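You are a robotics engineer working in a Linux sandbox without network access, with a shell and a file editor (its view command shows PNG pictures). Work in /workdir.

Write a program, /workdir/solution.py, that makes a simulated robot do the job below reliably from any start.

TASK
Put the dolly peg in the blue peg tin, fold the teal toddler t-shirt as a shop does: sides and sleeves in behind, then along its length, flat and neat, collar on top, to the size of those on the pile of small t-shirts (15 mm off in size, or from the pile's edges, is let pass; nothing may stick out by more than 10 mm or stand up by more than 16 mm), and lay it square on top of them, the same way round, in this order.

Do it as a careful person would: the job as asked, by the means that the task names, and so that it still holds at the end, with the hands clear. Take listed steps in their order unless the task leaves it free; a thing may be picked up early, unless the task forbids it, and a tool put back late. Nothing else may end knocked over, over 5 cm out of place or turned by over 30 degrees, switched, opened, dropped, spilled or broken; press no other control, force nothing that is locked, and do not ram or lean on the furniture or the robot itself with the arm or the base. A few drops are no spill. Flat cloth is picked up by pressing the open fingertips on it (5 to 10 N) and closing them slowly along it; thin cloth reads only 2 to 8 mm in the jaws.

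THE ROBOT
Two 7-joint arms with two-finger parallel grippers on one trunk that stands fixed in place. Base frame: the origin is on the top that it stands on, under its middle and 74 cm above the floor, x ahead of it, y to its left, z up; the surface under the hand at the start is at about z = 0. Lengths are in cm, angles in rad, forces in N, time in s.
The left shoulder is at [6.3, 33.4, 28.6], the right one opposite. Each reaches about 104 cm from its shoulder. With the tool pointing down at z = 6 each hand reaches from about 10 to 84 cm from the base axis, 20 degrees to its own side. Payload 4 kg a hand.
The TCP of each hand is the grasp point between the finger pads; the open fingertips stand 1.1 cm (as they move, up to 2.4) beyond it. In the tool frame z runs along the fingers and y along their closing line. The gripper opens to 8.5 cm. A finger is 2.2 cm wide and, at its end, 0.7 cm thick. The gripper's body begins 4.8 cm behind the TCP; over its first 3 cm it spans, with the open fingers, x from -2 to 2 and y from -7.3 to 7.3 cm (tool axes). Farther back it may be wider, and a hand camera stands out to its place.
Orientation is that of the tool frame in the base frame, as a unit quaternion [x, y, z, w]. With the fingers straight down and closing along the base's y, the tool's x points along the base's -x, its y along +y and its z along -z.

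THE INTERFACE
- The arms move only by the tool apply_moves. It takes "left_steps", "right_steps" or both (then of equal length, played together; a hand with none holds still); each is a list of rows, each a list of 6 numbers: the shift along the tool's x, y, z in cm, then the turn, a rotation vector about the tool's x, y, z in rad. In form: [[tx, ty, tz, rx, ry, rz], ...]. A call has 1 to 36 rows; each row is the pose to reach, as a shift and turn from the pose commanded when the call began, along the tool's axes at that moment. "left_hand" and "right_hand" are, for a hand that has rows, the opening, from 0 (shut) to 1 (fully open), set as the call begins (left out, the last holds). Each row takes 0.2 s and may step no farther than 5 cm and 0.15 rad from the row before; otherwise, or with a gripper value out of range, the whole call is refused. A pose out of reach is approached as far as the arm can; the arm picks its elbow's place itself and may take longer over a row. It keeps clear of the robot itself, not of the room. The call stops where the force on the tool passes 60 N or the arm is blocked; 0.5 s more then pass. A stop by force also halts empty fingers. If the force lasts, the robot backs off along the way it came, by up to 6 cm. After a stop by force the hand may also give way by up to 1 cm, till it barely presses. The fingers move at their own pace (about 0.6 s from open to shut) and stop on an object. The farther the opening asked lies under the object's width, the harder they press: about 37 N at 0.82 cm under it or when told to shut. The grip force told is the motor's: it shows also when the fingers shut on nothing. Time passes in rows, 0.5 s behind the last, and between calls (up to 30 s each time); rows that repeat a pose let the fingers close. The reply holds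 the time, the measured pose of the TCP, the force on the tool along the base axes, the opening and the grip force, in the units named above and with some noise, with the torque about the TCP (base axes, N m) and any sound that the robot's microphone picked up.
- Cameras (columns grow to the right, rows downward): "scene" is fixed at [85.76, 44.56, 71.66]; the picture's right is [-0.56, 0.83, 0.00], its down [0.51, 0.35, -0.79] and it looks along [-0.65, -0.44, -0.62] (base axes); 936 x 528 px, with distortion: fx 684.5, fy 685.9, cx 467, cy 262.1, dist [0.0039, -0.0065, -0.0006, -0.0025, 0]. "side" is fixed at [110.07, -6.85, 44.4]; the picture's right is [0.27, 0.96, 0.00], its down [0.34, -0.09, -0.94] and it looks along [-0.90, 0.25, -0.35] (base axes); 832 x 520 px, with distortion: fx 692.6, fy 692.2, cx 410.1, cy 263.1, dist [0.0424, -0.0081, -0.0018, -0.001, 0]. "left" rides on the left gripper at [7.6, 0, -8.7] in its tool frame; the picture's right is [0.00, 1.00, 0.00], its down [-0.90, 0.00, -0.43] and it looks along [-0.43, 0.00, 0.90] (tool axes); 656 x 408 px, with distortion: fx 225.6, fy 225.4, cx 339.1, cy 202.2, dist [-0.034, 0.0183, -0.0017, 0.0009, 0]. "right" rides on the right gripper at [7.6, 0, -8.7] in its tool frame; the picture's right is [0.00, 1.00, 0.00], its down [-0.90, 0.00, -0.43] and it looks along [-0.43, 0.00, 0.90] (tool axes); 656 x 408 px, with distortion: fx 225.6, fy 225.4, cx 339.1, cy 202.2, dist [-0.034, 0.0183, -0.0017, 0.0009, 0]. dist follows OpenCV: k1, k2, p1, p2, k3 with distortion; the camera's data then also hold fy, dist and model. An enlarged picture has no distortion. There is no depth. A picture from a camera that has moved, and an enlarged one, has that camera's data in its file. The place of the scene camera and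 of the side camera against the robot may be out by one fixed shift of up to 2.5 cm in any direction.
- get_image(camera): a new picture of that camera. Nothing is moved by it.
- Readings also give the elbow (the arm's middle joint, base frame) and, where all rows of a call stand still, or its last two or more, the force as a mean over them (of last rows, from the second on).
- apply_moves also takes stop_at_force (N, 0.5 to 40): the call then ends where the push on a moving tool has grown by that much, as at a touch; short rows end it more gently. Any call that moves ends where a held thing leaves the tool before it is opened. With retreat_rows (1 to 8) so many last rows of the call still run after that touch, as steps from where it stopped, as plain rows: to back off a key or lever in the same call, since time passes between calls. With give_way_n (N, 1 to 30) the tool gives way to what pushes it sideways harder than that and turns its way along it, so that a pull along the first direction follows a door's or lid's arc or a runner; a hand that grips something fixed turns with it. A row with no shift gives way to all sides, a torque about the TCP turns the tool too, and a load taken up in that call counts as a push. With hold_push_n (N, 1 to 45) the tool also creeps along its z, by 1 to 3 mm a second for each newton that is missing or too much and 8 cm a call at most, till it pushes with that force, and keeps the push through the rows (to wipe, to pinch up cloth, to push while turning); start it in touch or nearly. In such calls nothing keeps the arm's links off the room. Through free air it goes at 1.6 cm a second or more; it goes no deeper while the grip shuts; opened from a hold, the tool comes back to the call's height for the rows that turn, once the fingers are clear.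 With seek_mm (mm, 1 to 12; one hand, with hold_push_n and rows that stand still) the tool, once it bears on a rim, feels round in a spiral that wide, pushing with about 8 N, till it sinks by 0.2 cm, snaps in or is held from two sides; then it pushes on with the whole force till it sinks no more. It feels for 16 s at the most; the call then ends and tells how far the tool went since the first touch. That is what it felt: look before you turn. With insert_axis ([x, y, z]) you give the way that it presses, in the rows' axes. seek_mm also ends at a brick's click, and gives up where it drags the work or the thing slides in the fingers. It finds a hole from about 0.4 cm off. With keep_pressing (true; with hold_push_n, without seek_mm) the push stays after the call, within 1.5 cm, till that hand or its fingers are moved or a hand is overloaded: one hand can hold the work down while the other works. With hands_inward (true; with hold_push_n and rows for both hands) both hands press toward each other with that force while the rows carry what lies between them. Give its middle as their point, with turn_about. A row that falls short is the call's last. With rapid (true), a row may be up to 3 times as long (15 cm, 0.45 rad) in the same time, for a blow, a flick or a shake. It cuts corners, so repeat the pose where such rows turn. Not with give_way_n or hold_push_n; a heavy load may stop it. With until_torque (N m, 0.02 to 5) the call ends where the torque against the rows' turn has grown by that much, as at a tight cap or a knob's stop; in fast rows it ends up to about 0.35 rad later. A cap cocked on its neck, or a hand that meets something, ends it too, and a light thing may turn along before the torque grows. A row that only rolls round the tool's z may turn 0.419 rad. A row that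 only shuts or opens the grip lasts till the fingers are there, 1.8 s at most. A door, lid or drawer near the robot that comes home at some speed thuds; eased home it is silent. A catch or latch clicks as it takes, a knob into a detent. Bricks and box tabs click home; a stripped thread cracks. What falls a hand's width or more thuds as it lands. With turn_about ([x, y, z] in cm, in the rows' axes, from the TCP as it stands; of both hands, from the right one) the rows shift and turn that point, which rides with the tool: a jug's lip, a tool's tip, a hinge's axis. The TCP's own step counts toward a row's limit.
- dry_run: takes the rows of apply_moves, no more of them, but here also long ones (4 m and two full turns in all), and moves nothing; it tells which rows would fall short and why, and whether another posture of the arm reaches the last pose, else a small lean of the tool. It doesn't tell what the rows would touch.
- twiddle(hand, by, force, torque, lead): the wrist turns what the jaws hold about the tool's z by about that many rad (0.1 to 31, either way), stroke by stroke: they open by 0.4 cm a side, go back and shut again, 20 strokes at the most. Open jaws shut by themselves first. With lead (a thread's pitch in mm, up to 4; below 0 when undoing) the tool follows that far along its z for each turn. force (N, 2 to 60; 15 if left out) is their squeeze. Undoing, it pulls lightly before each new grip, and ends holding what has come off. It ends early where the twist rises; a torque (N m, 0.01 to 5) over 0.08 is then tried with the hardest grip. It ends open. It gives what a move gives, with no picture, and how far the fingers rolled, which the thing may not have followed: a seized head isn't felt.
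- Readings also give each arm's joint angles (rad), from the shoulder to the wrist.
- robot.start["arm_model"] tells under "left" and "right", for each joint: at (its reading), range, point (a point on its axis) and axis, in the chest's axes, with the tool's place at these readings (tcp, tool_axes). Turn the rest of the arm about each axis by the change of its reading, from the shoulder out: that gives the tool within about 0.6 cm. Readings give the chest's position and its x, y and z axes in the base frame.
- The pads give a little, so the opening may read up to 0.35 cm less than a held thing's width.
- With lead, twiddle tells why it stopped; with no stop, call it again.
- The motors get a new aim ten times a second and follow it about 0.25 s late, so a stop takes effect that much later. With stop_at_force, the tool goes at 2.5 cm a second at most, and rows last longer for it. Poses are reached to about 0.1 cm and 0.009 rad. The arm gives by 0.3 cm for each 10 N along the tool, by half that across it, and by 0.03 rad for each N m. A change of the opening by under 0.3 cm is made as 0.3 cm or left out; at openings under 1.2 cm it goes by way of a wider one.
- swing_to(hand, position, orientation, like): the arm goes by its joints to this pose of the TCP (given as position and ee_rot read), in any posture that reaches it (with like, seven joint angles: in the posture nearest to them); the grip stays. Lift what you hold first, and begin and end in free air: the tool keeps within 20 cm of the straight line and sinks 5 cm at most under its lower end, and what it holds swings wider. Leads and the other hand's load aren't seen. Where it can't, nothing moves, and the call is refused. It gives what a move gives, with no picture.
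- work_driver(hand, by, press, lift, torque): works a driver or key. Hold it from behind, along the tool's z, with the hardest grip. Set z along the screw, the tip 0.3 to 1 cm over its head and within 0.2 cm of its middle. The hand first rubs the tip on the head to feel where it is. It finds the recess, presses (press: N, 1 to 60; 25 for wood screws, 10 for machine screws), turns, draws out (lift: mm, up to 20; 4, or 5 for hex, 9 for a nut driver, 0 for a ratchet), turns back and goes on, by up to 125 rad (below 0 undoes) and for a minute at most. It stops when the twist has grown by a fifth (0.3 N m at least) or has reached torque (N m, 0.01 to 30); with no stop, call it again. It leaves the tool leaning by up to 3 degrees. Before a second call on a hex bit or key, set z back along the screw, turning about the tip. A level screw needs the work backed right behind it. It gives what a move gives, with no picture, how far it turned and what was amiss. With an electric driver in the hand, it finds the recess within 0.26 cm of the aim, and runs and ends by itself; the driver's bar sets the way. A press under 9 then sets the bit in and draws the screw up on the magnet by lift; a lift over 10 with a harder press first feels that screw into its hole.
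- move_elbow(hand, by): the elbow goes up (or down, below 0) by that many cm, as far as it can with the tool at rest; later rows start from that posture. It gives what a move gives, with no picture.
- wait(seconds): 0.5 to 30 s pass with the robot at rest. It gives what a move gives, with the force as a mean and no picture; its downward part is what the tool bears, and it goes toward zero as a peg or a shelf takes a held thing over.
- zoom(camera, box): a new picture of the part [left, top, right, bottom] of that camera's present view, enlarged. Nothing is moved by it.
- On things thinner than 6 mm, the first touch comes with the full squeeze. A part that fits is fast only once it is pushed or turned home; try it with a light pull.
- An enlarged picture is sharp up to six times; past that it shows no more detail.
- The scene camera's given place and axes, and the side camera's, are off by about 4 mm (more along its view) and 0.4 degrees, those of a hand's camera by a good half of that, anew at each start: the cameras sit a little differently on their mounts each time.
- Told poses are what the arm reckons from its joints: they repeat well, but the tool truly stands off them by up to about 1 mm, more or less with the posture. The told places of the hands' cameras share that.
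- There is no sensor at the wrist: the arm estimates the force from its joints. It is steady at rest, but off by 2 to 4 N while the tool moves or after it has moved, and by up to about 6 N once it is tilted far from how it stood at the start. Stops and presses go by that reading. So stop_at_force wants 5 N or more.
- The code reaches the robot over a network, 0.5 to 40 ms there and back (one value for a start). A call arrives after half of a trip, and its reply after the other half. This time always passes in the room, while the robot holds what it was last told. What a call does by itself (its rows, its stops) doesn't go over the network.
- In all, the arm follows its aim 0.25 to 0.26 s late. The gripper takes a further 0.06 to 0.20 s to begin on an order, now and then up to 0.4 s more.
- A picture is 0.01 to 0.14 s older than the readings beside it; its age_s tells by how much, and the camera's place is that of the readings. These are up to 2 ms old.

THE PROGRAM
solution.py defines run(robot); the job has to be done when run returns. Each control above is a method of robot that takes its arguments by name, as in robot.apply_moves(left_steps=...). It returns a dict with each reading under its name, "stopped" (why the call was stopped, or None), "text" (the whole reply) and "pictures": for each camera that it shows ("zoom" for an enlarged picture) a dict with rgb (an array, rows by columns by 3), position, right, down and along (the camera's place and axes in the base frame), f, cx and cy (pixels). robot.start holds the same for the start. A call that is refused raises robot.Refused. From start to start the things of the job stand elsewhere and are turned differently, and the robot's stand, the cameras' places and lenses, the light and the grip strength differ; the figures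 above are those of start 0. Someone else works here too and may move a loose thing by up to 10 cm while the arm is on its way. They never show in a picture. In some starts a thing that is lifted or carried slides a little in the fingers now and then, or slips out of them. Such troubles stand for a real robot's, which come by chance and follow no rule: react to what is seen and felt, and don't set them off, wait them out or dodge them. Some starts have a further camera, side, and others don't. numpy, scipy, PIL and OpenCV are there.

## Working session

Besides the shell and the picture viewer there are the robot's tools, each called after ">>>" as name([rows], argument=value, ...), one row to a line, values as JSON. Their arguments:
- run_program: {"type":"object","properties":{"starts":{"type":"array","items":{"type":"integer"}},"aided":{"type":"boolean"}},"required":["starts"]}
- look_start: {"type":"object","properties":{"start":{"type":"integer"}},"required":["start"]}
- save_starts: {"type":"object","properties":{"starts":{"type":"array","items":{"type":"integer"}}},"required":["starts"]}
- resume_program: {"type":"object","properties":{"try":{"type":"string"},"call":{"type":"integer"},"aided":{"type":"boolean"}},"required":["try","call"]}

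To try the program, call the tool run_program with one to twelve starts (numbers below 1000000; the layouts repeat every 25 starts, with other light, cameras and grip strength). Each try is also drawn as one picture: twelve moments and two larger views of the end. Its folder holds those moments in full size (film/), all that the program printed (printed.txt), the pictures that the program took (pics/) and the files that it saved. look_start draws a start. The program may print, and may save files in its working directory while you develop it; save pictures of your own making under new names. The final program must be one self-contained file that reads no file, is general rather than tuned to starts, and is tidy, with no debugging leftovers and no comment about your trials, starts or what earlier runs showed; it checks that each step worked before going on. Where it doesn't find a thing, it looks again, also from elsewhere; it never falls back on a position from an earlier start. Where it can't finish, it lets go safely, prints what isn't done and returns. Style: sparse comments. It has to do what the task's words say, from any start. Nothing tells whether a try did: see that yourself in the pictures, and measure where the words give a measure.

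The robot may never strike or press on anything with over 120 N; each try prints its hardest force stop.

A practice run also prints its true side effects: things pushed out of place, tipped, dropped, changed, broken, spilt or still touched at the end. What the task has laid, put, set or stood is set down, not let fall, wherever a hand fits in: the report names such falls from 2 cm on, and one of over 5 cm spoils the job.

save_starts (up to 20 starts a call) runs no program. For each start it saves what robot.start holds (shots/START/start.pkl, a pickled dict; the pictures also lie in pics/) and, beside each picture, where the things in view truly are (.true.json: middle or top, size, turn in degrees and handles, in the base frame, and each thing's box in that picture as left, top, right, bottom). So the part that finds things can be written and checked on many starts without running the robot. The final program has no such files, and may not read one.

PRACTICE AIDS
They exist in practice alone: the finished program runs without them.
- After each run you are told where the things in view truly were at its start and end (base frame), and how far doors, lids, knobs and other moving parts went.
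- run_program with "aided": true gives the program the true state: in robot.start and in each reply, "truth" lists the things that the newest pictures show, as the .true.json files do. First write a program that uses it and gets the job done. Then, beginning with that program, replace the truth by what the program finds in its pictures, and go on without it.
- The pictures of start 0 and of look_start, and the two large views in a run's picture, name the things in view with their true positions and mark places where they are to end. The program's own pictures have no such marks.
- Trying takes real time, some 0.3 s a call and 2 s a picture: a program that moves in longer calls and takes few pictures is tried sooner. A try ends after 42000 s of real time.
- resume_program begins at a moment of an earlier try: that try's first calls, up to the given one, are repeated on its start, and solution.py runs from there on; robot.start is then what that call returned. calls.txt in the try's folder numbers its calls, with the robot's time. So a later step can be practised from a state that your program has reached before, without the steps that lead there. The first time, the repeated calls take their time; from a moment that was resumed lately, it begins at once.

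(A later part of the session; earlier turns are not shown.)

View /workdir/v/s.jpg

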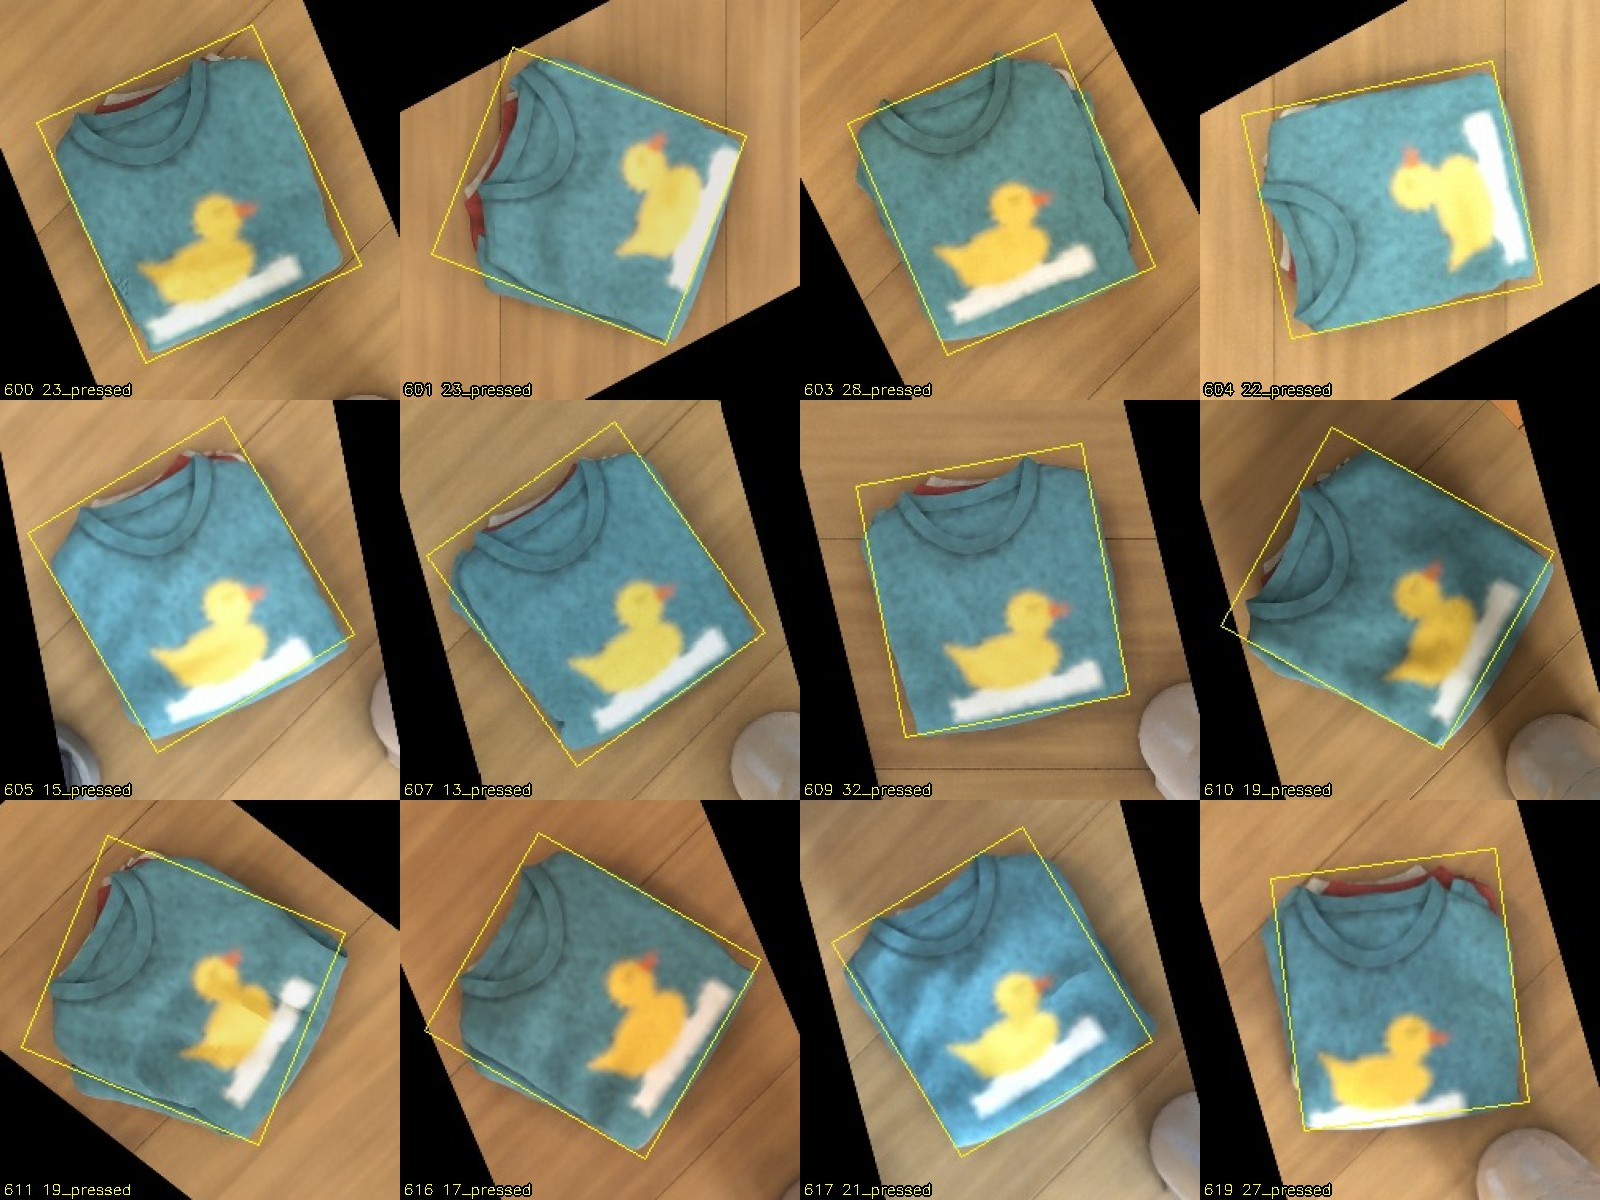

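```bash
cd /workdir; ls src dev; wc -l src/*.py; tail -60 runs/042_start605/log.txt | cut -c1-220
```

```text
dev:
base.py
cal.py
crop.py
dbg.py
e1.py
e2.py
e3.py
e4.py
e5.py
fin.py
flop.py
geo.py
hem.py
kin.py
kk.py
ks.py
last.py
lay.py
ld.py
lf.py
m2.py
maps.py
mid.py
mk.sh
mock.py
mockall.sh
mont.py
mv.py
pick.py
pilemv.py
rel.py
rooms.pkl
rooms.py
seq.sh
sheet.py
sheet2.py
sl.py
sp.py
stat.py
stereo.py
stk.py
sub.py
sv.py
t1.py
t2.py
tinchk.py
tinstat.py
tops.py
tuck.py

src:
a_core.py
b_see.py
c_shirt.py
d_plan.py
e10.py
e8.py
e9.py
e_work.py
f_peg.py
g_fold.py
h_run.py
mk.sh
v1.txt
v2.txt
v3.txt
x1.txt
x2.txt
x3.txt
x4.txt
x5.txt
z_dbg.py
  265 src/a_core.py
  269 src/b_see.py
  154 src/c_shirt.py
  233 src/d_plan.py
   50 src/e10.py
   27 src/e8.py
   88 src/e9.py
  188 src/e_work.py
  191 src/f_peg.py
  363 src/g_fold.py
   20 src/h_run.py
   28 src/z_dbg.py
 1876 total
        corners vs pile [[0.5, -1.1], [-0.3, -1.6], [-0.9, -0.9], [-0.2, -0.3]]
        slack 1.3 flaws [0.8, 1.5, 19.7] offset 1.6 askew 1.3
   slide {'left': [14.78, -6.6, 5.12, -1.04, 0.06, -0.1], 'right': [20.61, -17.09, 5.15, 2.08, 0.05, -0.14]}
        F [[0.7, -0.9, 1.8], [-0.2, -0.9, 1.7]] [16.7, -12.8, 3.0]
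        F [[-1.1, -1.0, 0.8], [0.7, 0.0, 0.9]] [16.7, -12.8, 3.0]
[ 2341r 422.6s] SEE 12 stacked  | l [14.0, -7.6, 48.1] w8.47 g0.1 F[0.4, -0.3, -0.4] | r [46.1, -51.0, 28.4] w4.03 g0.0 F[1.9, -0.8, 0.0]
        tee [[21.1,-4.3,4.5],[24.2,-15.9,4.5],[14.7,-10.2,5.5],[17.2,-15.6,5.3]] neck [23.6,-9.1,4.4] top 7.9 open 0.27
        area 310 print 64 block [15.7, -13.0] 28.7 size [17.2, 19.1] ragged 0.5
        corners vs pile [[0.5, -0.8], [-0.2, -1.5], [-0.9, -0.7], [-0.3, -0.1]]
        slack 1.3 flaws [0.8, 1.5, 19.7] offset 1.5 askew 1.2
   slide {'left': [14.99, -6.51, 5.12, -1.04, 0.06, -0.1], 'right': [20.74, -17.04, 5.14, 2.07, 0.05, -0.13]}
        F [[-0.1, -1.5, 1.2], [0.0, 0.5, 1.5]] [16.7, -12.8, 3.0]
        F [[0.5, -1.6, 0.4], [0.4, -1.5, 0.4]] [16.7, -12.8, 3.0]
[ 2406r 440.6s] SEE 13 stacked  | l [14.2, -7.6, 48.1] w8.53 g0.1 F[1.0, -0.5, -0.9] | r [46.1, -51.1, 28.4] w4.03 g0.1 F[0.9, -0.1, 1.1]
        tee [[21.3,-4.3,4.6],[24.3,-15.9,4.5],[14.9,-10.1,5.4],[17.3,-15.6,5.2]] neck [23.9,-9.1,4.3] top 7.9 open 0.28
        area 310 print 65 block [15.9, -12.9] 28.3 size [17.2, 19.2] ragged 0.4
        corners vs pile [[0.6, -0.5], [-0.1, -1.3], [-1.0, -0.6], [-0.3, 0.2]]
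        slack 1.31 flaws [0.7, 1.4, 19.6] offset 1.3 askew 1.0
   slide {'left': [15.22, -6.4, 5.12, -1.03, 0.07, -0.1], 'right': [20.91, -16.97, 5.13, 2.06, 0.05, -0.12]}
        F [[1.0, -0.1, 1.7], [1.7, -0.5, 1.3]] [16.7, -12.8, 3.0]
        F [[-1.3, -1.9, 1.2], [1.1, -1.5, 0.5]] [16.7, -12.8, 3.0]
[ 2465r 457.5s] SEE 14 stacked  | l [13.8, -7.2, 48.1] w8.53 g0.1 F[0.1, -0.6, -1.1] | r [46.0, -51.0, 28.4] w4.03 g0.1 F[1.0, -0.5, 0.9]
        tee [[21.4,-4.3,4.5],[24.3,-15.9,4.5],[15.0,-10.0,5.4],[17.4,-15.6,5.2]] neck [24.0,-9.0,4.2] top 7.9 open 0.28
        area 312 print 66 block [16.0, -12.8] 28.4 size [17.2, 19.3] ragged 0.4
        corners vs pile [[0.5, -0.4], [-0.1, -1.1], [-1.0, -0.5], [-0.3, 0.2]]
        slack 1.32 flaws [0.6, 1.3, 19.5] offset 1.1 askew 0.8
        thickness 3.1 median 1.7
   swing right [46.0, -51.0, 26.0, 2.7, 0.0, 0.0] True
   pat True 8 7.0
        thickness 2.3 median 1.7
[ 2623r 497.8s] SEE 15 pressed  | l [13.7, -7.1, 48.1] w8.53 g0.0 F[-0.2, 0.4, -1.1] | r [46.0, -51.0, 28.4] w4.03 g0.0 F[2.0, -0.9, 0.8]
        tee [[21.4,-4.4,4.8],[24.3,-15.9,4.5],[14.9,-9.9,5.4],[17.4,-15.7,5.1]] neck [24.0,-9.2,4.3] top 7.0 open 0.28
        area 320 print 66 block [15.9, -13.0] 27.2 size [17.5, 19.4] ragged 0.2
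        corners vs pile [[0.7, -0.3], [0.3, -1.4], [-0.9, -0.9], [-0.6, 0.2]]
        slack 1.32 flaws [0.5, 1.2, 19.4] offset 1.4 askew 1.2
   plan kite 36 routes cost 1.1 best: total 0 own 0 later 0 cpu 97
MOVE kite
        widths [0.29] [14.3]
[ 2788r 513.8s]  pinch True {'left': [18.0, -3.35, 4.15, 1.51, -0.0, -0.01]}  | l [17.9, -3.4, 7.1] w0.29 g5.2 F[-3.3, 2.2, 14.3] | r [46.0, -51.0, 28.4] w4.03 g0.1 F[0.8, -0.7, 0.2]
        tee [[20.8,-4.1,4.5],[24.3,-15.9,4.5],[15.1,-9.8,5.5],[17.4,-15.7,5.1]] neck [23.4,-8.8,4.4] top 7.1 open 0.27
        joints [[1.084, 0.545, -0.215, 2.058, 0.192, 0.536, 0.204], [-0.579, 0.346, -0.216, 1.522, 0.077, 1.283, -0.07]]
[ 2853r 519.7s]    GO CUT STOP  | l [61.7, 0.8, 50.5] w0.0 g24.0 F[-0.7, 1.1, -0.9] | r [46.0, -51.0, 28.4] w4.03 g0.0 F[0.7, -0.7, 0.2]
        tee [[68.9,-14.0,-38.2],[57.1,-3.2,-53.1],[59.6,11.5,-38.0],[82.1,-6.4,-30.4]] neck [74.6,6.0,-33.6] top -30.4 open 0.37
        stopped in row 27 (left hand): the held thing left the tool; the commanded pose is now the measured one
[ 2867r 524.2s]  carry False {'left': [11.35, 9.73, 0.9, 2.96, 0.0, 0.06]}  | l [11.3, 9.6, 3.2] w0.0 g23.7 F[-0.5, 0.0, -0.4] | r [46.0, -51.0, 28.4] w4.03 g0.1 F[0.6, -0.8, 0.2]
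        tee [[70.7,-11.9,-73.8],[56.6,-2.7,-73.2],[56.1,6.8,-72.5],[85.4,-8.4,-73.0]] neck [76.0,6.9,-73.7] top -68.5 open 0.4
   -> pressed angle 31 place [15.2, -13.5] took 242r {'red': ([16.7, -12.8], -59.0), 'peg': ([19.7, 37.0], -46.0)}
   swing left [46.0, 51.0, 26.0, 3.6, 0.0, 0.0] True
   swing right [46.0, -51.0, 26.0, 2.7, 0.0, 0.0] True
tin [19.79, 37.4] 133.8 [8.2, 15.2] true [19.7, 37.0, 1.8] -46.0 [15.0, 8.0, 3.5]
in tin True
        tin 24265.8 2609 ((1,), 13.9, [43.76, -7.21, 2.76, 2.48, -0.24, 0.18], 2.8)
[ 2921r 577.2s] tin gripped  | l [46.0, 51.0, 28.4] w8.53 g0.1 F[-0.2, -0.9, -0.6] | r [17.8, 34.2, 4.2] w0.29 g24.2 F[1.0, -0.6, 0.5]
        tee [[70.7,-11.9,-73.8],[56.6,-2.7,-73.2],[56.1,6.8,-72.5],[85.4,-8.4,-73.0]] neck [76.0,6.9,-73.7] top -68.5 open 0.4
[ 2931r 584.1s] tin down {'name': 'blue peg tin', 'centre': [46.2, -4.2, 1.8], 'size': [15.0, 8.0, 3.5], 'yaw': -38.0, 'tilt': 0, 'foot_top_z': [0.0, 3.5]}  | l [46.0, 51.0, 28.4] w8.53 g0.1 F[-0.2, -0.9, -0.6] | r [44.5
        tee [[70.7,-11.9,-73.8],[56.6,-2.7,-73.2],[56.1,6.8,-72.5],[85.4,-8.4,-73.0]] neck [76.0,6.9,-73.7] top -68.5 open 0.4
tin [46.59, -3.93] 141.7 [8.2, 15.2] true [46.2, -4.2, 1.8] -38.0 [15.0, 8.0, 3.5]
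in tin True
        tin 3.2 0 []
end 2950
```

```bash
cd /workdir; cat src/a_core.py src/e_work.py
```

```text
"""Puts the peg in its tin, spreads and folds the t-shirt, and lays it on the pile. Lengths are in cm."""
import contextlib
import copy
import functools
import itertools
import math
from collections import Counter, namedtuple

import cv2
import numpy as np
from scipy import ndimage, optimize
from scipy.spatial.transform import Rotation as Rot

SIDES = ("left", "right")
OTHER = {"left": "right", "right": "left"}
SIGN = {"left": 1, "right": -1}
UP = np.array([0.0, 0.0, 1.0])
OPEN = 8.5
TIP = 2.4
CAMERA_AT = np.array([7.6, 0.0, -8.7 - TIP])
UPPER, FORE, HAND, SHOULDER_Z = 42.1, 31.4, 31.0 + TIP, 28.6


class Trouble(Exception):
    """The job can't go on."""


def xy(p):
    return np.array(p[:2], float)


def at(p, z):
    return np.array([p[0], p[1], z], float)


def norm(v):
    return np.linalg.norm(v, axis=-1)


def unit(v):
    return np.asarray(v, float) / (norm(v)[..., None] + 1e-12)


def dot(a, b):
    return (np.asarray(a) * b).sum(-1)


def wrap(a):
    return (a + math.pi) % (2 * math.pi) - math.pi


def heading(v):
    return np.arctan2(v[..., 1], v[..., 0])


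def along(a):
    return np.stack([np.cos(a), np.sin(a)], -1)


def left_of(v):
    return np.stack([-v[..., 1], v[..., 0]], -1)


class Frame(namedtuple("Frame", "centre angle")):
    """A frame on the table. Its points are (across, along): to the right of its heading, and with it."""

    def way(self, v):
        v, ahead = np.asarray(v, float), along(self.angle)
        return v[..., 1:] * ahead - v[..., :1] * left_of(ahead)

    def place(self, p):
        return self.centre + self.way(p)

    def local(self, p):
        d, ahead = np.asarray(p) - self.centre, along(self.angle)
        return np.stack([-dot(d, left_of(ahead)), dot(d, ahead)], -1)


def pose(p, z, yaw, lean=(0.0, 0.0)):
    """A hand's pose: its fingertips' place, the way its camera faces (not wrapped), and the fingers' lean from straight down."""
    p, lean = np.asarray(p, float), np.asarray(lean, float)
    return np.stack(np.broadcast_arrays(p[..., 0], p[..., 1], z, yaw, lean[..., 0], lean[..., 1]), -1)


def rotation(q):
    return Rot.from_rotvec([q[5], -q[4], 0]) * Rot.from_euler("z", q[3]) * Rot.from_quat([0, 1, 0, 0])


def pointing(q):
    tilt = norm(q[..., 4:])[..., None]
    return np.concatenate([q[..., 4:] * np.sinc(tilt / math.pi), -np.cos(tilt)], -1)


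def tcp(q):
    return q[:3] - TIP * pointing(q)


def raised(q, by):
    return q + [0, 0, by, 0, 0, 0]


class Arm:
    """A rough model of an arm with its elbow up, good for ranking plans."""

    RADII = np.array([5.0, 5.5, 7.0] + [5.2] * 4 + [4.8] * 3 + [4.6] * 4 + [3.0, 3.0, 1.6, 1.6, 2.8], np.float32)
    HAND_BALLS = slice(10, None)

    def __init__(self, base):
        self.base, self.shoulder = base, at(base, SHOULDER_Z)

    def inward(self, p):
        """The yaw that has the wrist in the middle of its range."""
        return heading(p[..., :2] - self.base) + math.pi

    def joints(self, q):
        """Elbow and wrist, and how far the arm is from each end of its reach."""
        way = pointing(q)
        wrist = q[..., :3] - HAND * way
        span = norm(wrist - self.shoulder)
        ahead = unit(wrist - self.shoulder)
        cos = np.clip((UPPER ** 2 + span ** 2 - FORE ** 2) / (2 * UPPER * span), -1, 1)[..., None]
        elbow = self.shoulder + UPPER * (cos * ahead + np.sqrt(1 - cos ** 2) * unit(UP - ahead * ahead[..., 2:]))
        bend = np.arccos(np.clip(dot(unit(wrist - elbow), way), -1, 1))
        out = norm(wrist[..., :2] - self.base)
        return elbow, wrist, np.stack([span - 25.5, 70.5 - span, (1.92 - bend) * 30, out - 14], -1)

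    def twist(self, q):
        return self.inward(self.joints(q)[1]) - q[..., 3]

    def balls(self, q):
        elbow, wrist, _ = self.joints(q)
        way, tip = pointing(q), q[..., :3]
        side = np.concatenate([-along(q[..., 3]), 0 * tip[..., :1]], -1)
        side = unit(side - way * dot(side, way)[..., None])
        jaw = np.cross(way, side)
        points = [0 * tip + at(self.base, z) for z in (8, 18, SHOULDER_Z)]
        points += [self.shoulder + (elbow - self.shoulder) * t for t in (0.25, 0.5, 0.75, 1)]
        points += [elbow + (wrist - elbow) * t for t in (0.33, 0.67, 1)]
        points += [tip - way * d for d in (28, 23, 18, 13)]
        points += [tip - way * d + jaw * aside for d, aside in ((8, 2.8), (8, -2.8), (2.5, 1.5), (2.5, -1.5))]
        points += [tip - way * 12 + side * 7.6]
        return np.stack(points, -2)

    def eye_pose(self, over, distance=58):
        """The pose that has the camera look at a place from as nearly above as it can, past the fingers."""
        out, tries = unit(over - self.base), []
        for tilt in sorted(np.arange(-10, 17) * 0.05, key=abs):
            q = pose(over - out * distance * math.sin(tilt), distance * math.cos(tilt), self.inward(over), out * (tilt + 0.17))
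            q[:3] -= rotation(q).apply(CAMERA_AT)
            tries.append(q)
        return max(tries, key=lambda q: min(*self.joints(q)[2], 1.5))


class Bot:
    """The robot, moved by poses of its fingertips."""

    def __init__(self, robot):
        self.robot, self.last = robot, robot.start
        start = robot.start if "arm_model" in robot.start else dev_model()  # DEV
        self.arm = {s: Arm(xy(start["arm_model"][s]["point"][0]) + xy(start["chest position"])) for s in SIDES}
        self.cmd = {s: self.measured(s) for s in SIDES}

    def measured(self, s):
        turn = Rot.from_quat(self.last[s + "_ee_rot"])
        way = turn.apply(UP)
        tip = self.last[s + "_position"] + TIP * way
        lean = unit(way[:2]) * math.acos(np.clip(-way[2], -1, 1))
        yaw = heading((Rot.from_rotvec([-lean[1], lean[0], 0]) * turn).apply([-1, 0, 0]))
        joints = self.last[s + "_joint angles"]
        near = self.arm[s].inward(tip - HAND * way) - SIGN[s] * (joints[6] + joints[4] * math.cos(joints[5]))
        return pose(tip, tip[2], near + wrap(yaw - near), lean)

    def resync(self):
        """In free air: takes up where the hands are, if that isn't where they were sent."""
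        for s in SIDES:
            miss = self.measured(s) - self.cmd[s]
            if norm(miss[:3]) > 0.6 or norm(miss[3:]) > 0.035:
                self.cmd[s] = self.measured(s)

    def contorted(self, s):
        return abs(self.last[s + "_joint angles"][2]) > 1.2

    def width(self, s):
        return self.last[s + "_width"]

    def rows(self, paths):
        args = {}
        for s, path in paths.items():
            back, turns = rotation(self.cmd[s]).inv(), [np.zeros(3)]
            for q in path:
                turn = (back * rotation(q)).as_rotvec()
                turns.append(min((turn, turn - 2 * math.pi * unit(turn)), key=lambda t: norm(t - turns[-1])))
            shifts = back.apply([tcp(q) - tcp(self.cmd[s]) for q in path])
            args[s + "_steps"] = np.c_[shifts, turns[1:]].round(4).tolist()
        return args

    def steps(self, paths, step, turn):
        """The paths from where the hands are now, cut into rows no longer than step and turn."""
        paths = {s: np.vstack([self.cmd[s], path]) for s, path in paths.items()}
        gaps = np.array([np.diff(path, axis=0) for path in paths.values()])
        need = np.maximum(norm(gaps[..., :3]) / step, (np.abs(gaps[..., 3]) + norm(gaps[..., 4:])) / turn).max(0)
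        counts = np.maximum(1, np.ceil(need)).astype(int)
        return {s: np.vstack([np.linspace(a, b, n + 1)[1:] for a, b, n in zip(path, path[1:], counts)])
                for s, path in paths.items()}

    def go(self, paths, step=4.6, grip=None, **options):
        """Moves the hands in step through their poses; True if they got to the end, or nearly."""
        paths = self.steps(paths, step, 0.145)
        hands = {s + "_hand": min(1.0, width / OPEN) for s, width in (grip or {}).items()}
        turns = max(np.ptp(np.r_[self.cmd[s][3], path[:, 3]]) for s, path in paths.items())
        count, total = 36 if turns < 2.7 else 18, max(map(len, paths.values()))
        for i in range(0, total, count):
            part = {s: path[i:i + count] for s, path in paths.items()}
            self.last = self.robot.apply_moves(**self.rows(part), **hands, **options)
            if self.last["stopped"] or "out of reach" in self.last["text"]:
                self.cmd.update({s: self.measured(s) for s in paths})
                miss = max(norm(self.cmd[s][:3] - path[-1, :3]) for s, path in part.items())
                log('   short', fm(miss), self.last['text'][:200].replace('\n', ' / ')) if not self.last["stopped"] else 0  # DEV
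                if self.last["stopped"] or i + count >= total or miss > 4:
                    return not self.last["stopped"] and miss < 1.5
                return self.go({s: path[i + count:] for s, path in paths.items()}, step, **options)
            self.cmd.update({s: path[-1] for s, path in part.items()})
        return True

    def can(self, paths):
        rows = self.rows(self.steps(paths, 25, 1.5))
        self.verdict = self.robot.dry_run(**{name: steps[:36] for name, steps in rows.items()})["text"]  # DEV
        return "fall short" not in self.verdict

    def grip(self, widths):
        return self.go({s: [self.cmd[s]] for s in widths}, grip=widths)

    def swing(self, s, q):
        arm = self.arm[s]
        like = [-SIGN[s] * float(heading(xy(q) - arm.base)), 0.3, 0.0, 1.3, 0.0, 1.4, SIGN[s] * float(arm.twist(q))]
        try:
            self.last = self.robot.swing_to(hand=s, position=tcp(q).tolist(), orientation=rotation(q).as_quat().tolist(), like=like)
        except self.robot.Refused:
            return False
        self.cmd[s] = self.measured(s)
        return not self.last["stopped"]

    def picture(self, camera):
        return self.robot.get_image(camera=camera)["pictures"][camera]

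    def zoom(self, camera, picture, centre, radius):
        ring = centre + radius * along(np.arange(12) * math.pi / 6)
        uv = np.nan_to_num(project(picture, np.c_[ring, np.zeros(12)]))
        size = np.array(picture["rgb"].shape[1::-1])
        low = np.clip(uv.min(0), 0, size - 40)
        box = np.r_[low, np.clip(uv.max(0), low + 40, size)]
        return self.robot.zoom(camera=camera, box=box.astype(int).tolist())["pictures"]["zoom"]


def project(picture, points):
    d = np.asarray(points, float) - picture["position"]
    z = d @ picture["along"]
    z = np.where(z < 1, np.nan, z)
    x, y = d @ picture["right"] / z, d @ picture["down"] / z
    k = picture.get("dist")
    if k is not None:
        r2 = x * x + y * y
        g = np.where(r2 < 4, 1 + k[0] * r2 + k[1] * r2 ** 2 + k[4] * r2 ** 3, np.nan)
        x, y = x * g + 2 * k[2] * x * y + k[3] * (r2 + 2 * x * x), y * g + k[2] * (r2 + 2 * y * y) + 2 * k[3] * x * y
    return np.stack([picture["cx"] + picture["f"] * x, picture["cy"] + picture.get("fy", picture["f"]) * y], -1)


Shot = namedtuple("Shot", "camera picture")
STATIONS = np.array([(38.0, 26.0), (38.0, -26.0), (46.0, 0.0)])
JAWS, PAT_JAWS, LEAN_RISE = 3.0, 4.0, 0.55


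def by_side(poses, hands=(0, 1)):
    return {SIDES[i]: poses[:, i] for i in hands}


class Worker:
    """Looks about, and takes the hands where they are wanted."""

    def __init__(self, robot):
        self.bot = Bot(robot)
        self.room = Room([np.zeros(2)] + [arm.base for arm in self.bot.arm.values()])
        self.planner = Planner(self.bot.arm, self.room)
        self.colours, self.eyes = {}, SIDES

    def view(self, shot, grid, z):
        return View(shot.picture, grid, z, self.colours[shot.camera])

    def closeup(self, shot, centre, radius, z, draped=False):
        picture, grid = self.bot.zoom(shot.camera, shot.picture, centre, radius), Grid(centre, radius + 1, 8)
        return self.view(Shot(shot.camera, picture), grid, z + draped * self.room.ground(grid.all_places()))

    def survey(self):
        """Finds which hand cameras see well, and maps the top with them."""
        self.swing([self.bot.arm[s].eye_pose(over) for s, over in zip(SIDES, STATIONS)])
        shots, washed = [Shot(s, self.bot.picture(s)) for s in SIDES], {}
        for s, picture in shots:
            self.colours[s], washed[s] = table_colour(picture)
        self.eyes = [s for s in SIDES if washed[s] <= max(0.3, min(washed.values()))]
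        shots = [shot if shot.camera in self.eyes else self.look(over) for shot, over in zip(shots, STATIONS)]
        shots.append(self.look(STATIONS[2]))
        self.room.learn([self.view(shot, TABLE, 1.5) for shot in shots[::-1]])
        return shots[::-1]

    def look(self, over, distance=58):
        """A picture from above a place, or from as near to that as a camera gets."""
        eyes = sorted(self.eyes, key=lambda s: abs(norm(over - self.bot.arm[s].base) - 44))
        for aside, s in itertools.product((0, 6, 12, 20), eyes):
            goal = self.planner.parked.copy()
            goal[SIDES.index(s)] = self.bot.arm[s].eye_pose(over + aside * unit(STATIONS[2] - over), distance)
            if self.planner.faults(goal).max() < 2 and self.fly(goal, {s: OPEN}):
                return Shot(s, self.bot.picture(s))
        raise Trouble("no camera can be brought over the work")

    def locate(self, name, finder):
        """The tin or the pile, measured from straight above, and the view of it."""
        places = [thing.frame.centre for thing in [getattr(self.room, name)] if thing] + list(STATIONS)
        for _ in range(6):
            if not places:
                break
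            over = places.pop(0)
            shot = self.look(over, 48)
            rough = finder(self.view(shot, TABLE, 3.2), self.room.on_top)
            if rough and norm(rough.frame.centre - over) > 7:
                places.insert(0, rough.frame.centre)
            elif rough:
                view = self.closeup(shot, rough.frame.centre, 17, 3.2)
                if thing := finder(view, self.room.on_top):
                    self.room.follow(view, 0)
                    return thing, view
        raise Trouble(f"the {name} is not found")

    def swing(self, goal):
        waiting = dict(zip(SIDES, goal))
        for s in SIDES * 2:
            if s in waiting and self.bot.swing(s, waiting[s]):
                del waiting[s]
        return not waiting

    def hop(self, goal, grip):
        self.bot.resync()
        flights = map(by_side, self.planner.flights(np.array([self.bot.cmd[s] for s in SIDES]), goal))
        paths = next(filter(self.bot.can, flights), None)
        return paths is not None and self.bot.go(paths, grip=grip)

    def fly(self, goal, grip=None):
        """Takes both hands through the air, by way of their parking places if need be."""
        return self.hop(goal, grip) or self.swing(self.planner.parked) and self.hop(goal, grip)

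    def approach(self, routes, opening):
        """Brings the hands over the start of the first route that the arms can follow."""
        barred, tries = [], Counter()
        for route in routes:
            if tries[route.hands] > 4 or any(np.abs(route.poses[0] - start).max() < 0.15 for start in barred):
                continue
            tries[route.hands] += 1
            for s, park in zip(SIDES, self.planner.parked):
                if self.bot.contorted(s) and self.bot.cmd[s][2] > 15:
                    self.bot.swing(s, park)
            paths = by_side(route.poses[1:], route.hands)
            if not self.fly(route.poses[0], dict.fromkeys(paths, opening)):
                barred.append(route.poses[0])
            elif self.bot.can(paths):
                return route
        return None

    def pinch(self, poses, opening):
        """Presses the fingertips on the cloth and closes them. A hand that misses tries again, wider and firmer."""
        empty = list(poses)
        for wider, deeper in ((0, 0), (1.2, 0.15)):
            if not self.bot.go({s: [raised(poses[s], 2)] for s in empty}, grip=dict.fromkeys(empty, opening + wider)):
                return False
            self.bot.go({s: [raised(poses[s], LEAN_RISE * norm(poses[s][4:]) - deeper)] for s in empty}, step=0.8)
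            self.bot.grip(dict.fromkeys(empty, 0))
            log('        widths', [self.bot.width(s) for s in poses], [self.bot.last[s + '_ft_force'][2] for s in poses])  # DEV
            empty = [s for s in poses if not self.holding([s])]
            if not empty:
                break
        return not empty

    def holding(self, sides):
        return all(0.1 < self.bot.width(s) < 2 for s in sides)

    def carry(self, paths):
        """Follows the paths with the cloth. After a slip, what is still held is laid down all the same."""
        if self.bot.go(paths):
            return self.holding(paths)
        key = np.sum([norm(p[:, :3] - self.bot.cmd[s][:3]) for s, p in paths.items()], 0).argmin()
        if not self.bot.go({s: p[key:] for s, p in paths.items()}):
            self.lower(paths)
        return False

    def lower(self, sides):
        drop = min(self.bot.cmd[s][2] for s in sides) - 6
        if drop > 0:
            self.bot.go({s: [raised(self.bot.cmd[s], -drop)] for s in sides}, stop_at_force=15)

    def let_go(self, sides, opening=3.0, away=None):
        self.bot.grip(dict.fromkeys(sides, opening))
        self.bot.go({s: [away[s] if away else raised(self.bot.cmd[s], 9)] for s in sides}, step=3)

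    def handle(self, routes, opening):
        """Takes the cloth along one of the routes. Gives that route, or None, and whether the cloth came along."""
        route = self.approach(routes, opening)
        if not route:
            return None, False
        paths = by_side(route.poses, route.hands)
        done = self.pinch({s: p[1] for s, p in paths.items()}, opening) and self.carry({s: p[2:-1] for s, p in paths.items()})
        self.let_go(paths, away=done and {s: p[-1] for s, p in paths.items()})
        return route, done

    def touching(self, keys):
        """Brings the hands over the keys, and gives their paths, raised where a leaning finger reaches lower."""
        route = self.approach(self.planner.routes(keys), PAT_JAWS)
        paths = by_side(route.poses, route.hands) if route else {}
        return {s: p + pose((0, 0), norm(p[:, 4:]), 0) for s, p in paths.items()}

    def pat(self, places, angle, floor):
        """Presses the cloth down at each place with two fingertips that are spread along angle."""
        paths = self.touching([pose([p], floor + z, angle + math.pi / 2) for p in places for z in (5.5, 0.9, 5.5)])
        if paths and not self.bot.go({s: np.repeat(p, np.tile([1, 2, 1], len(places)), 0) for s, p in paths.items()}, step=3):
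            self.let_go(paths)
        return bool(paths)  # DEV

    def slide(self, starts, ends, angles, floor):
        """Presses both hands lightly on the cloth, and moves it from a pair of starts to their ends."""
        first, last = np.unwrap(angles) + math.pi / 2
        paths = self.touching([pose(starts, floor + z, first) for z in (5.5, 0.9)] + [pose(ends, floor + z, last) for z in (0.9, 5.5)])
        log('   slide', {s: fm(p[1], 2) for s, p in paths.items()})  # DEV
        for key, step in ((1, 2), (2, 1), (3, 2)) if paths else ():
            self.bot.go({s: [p[key]] for s, p in paths.items()}, step=step)
            log('        F', [self.bot.last[s + '_ft_force'] for s in paths], tru(self.bot).get('folded red t-shirt', {}).get('centre')) if key < 3 else 0  # DEV

    def heights(self, centre, radius, levels):
        """A height map from three pictures taken a little apart."""
        side, picture = self.look(centre, 46)
        pictures, home = [self.bot.zoom(side, picture, centre, radius + 3)], self.bot.cmd[side]
        for turn in (-1.0, 1.0):
            back = along(self.bot.arm[side].inward(centre) + turn) * 8
            if not any(self.bot.can({side: [q]}) and self.bot.go({side: [q]}) for q in (home + pose(k * back, 0, 0) for k in (1, -1))):
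                raise Trouble("the height of the t-shirt cannot be measured")
            pictures.append(self.bot.zoom(side, self.bot.picture(side), centre, radius + 3))
        grid = Grid(centre, radius, 10)
        return grid, relief(pictures, grid, levels)

    def give_up(self):
        """Sets down whatever is held, and draws the hands back."""
        for s in SIDES:
            if self.bot.width(s) < 2:
                self.lower([s])
            if self.bot.cmd[s][2] < 10:
                self.let_go([s])
        self.swing(self.planner.parked)
```

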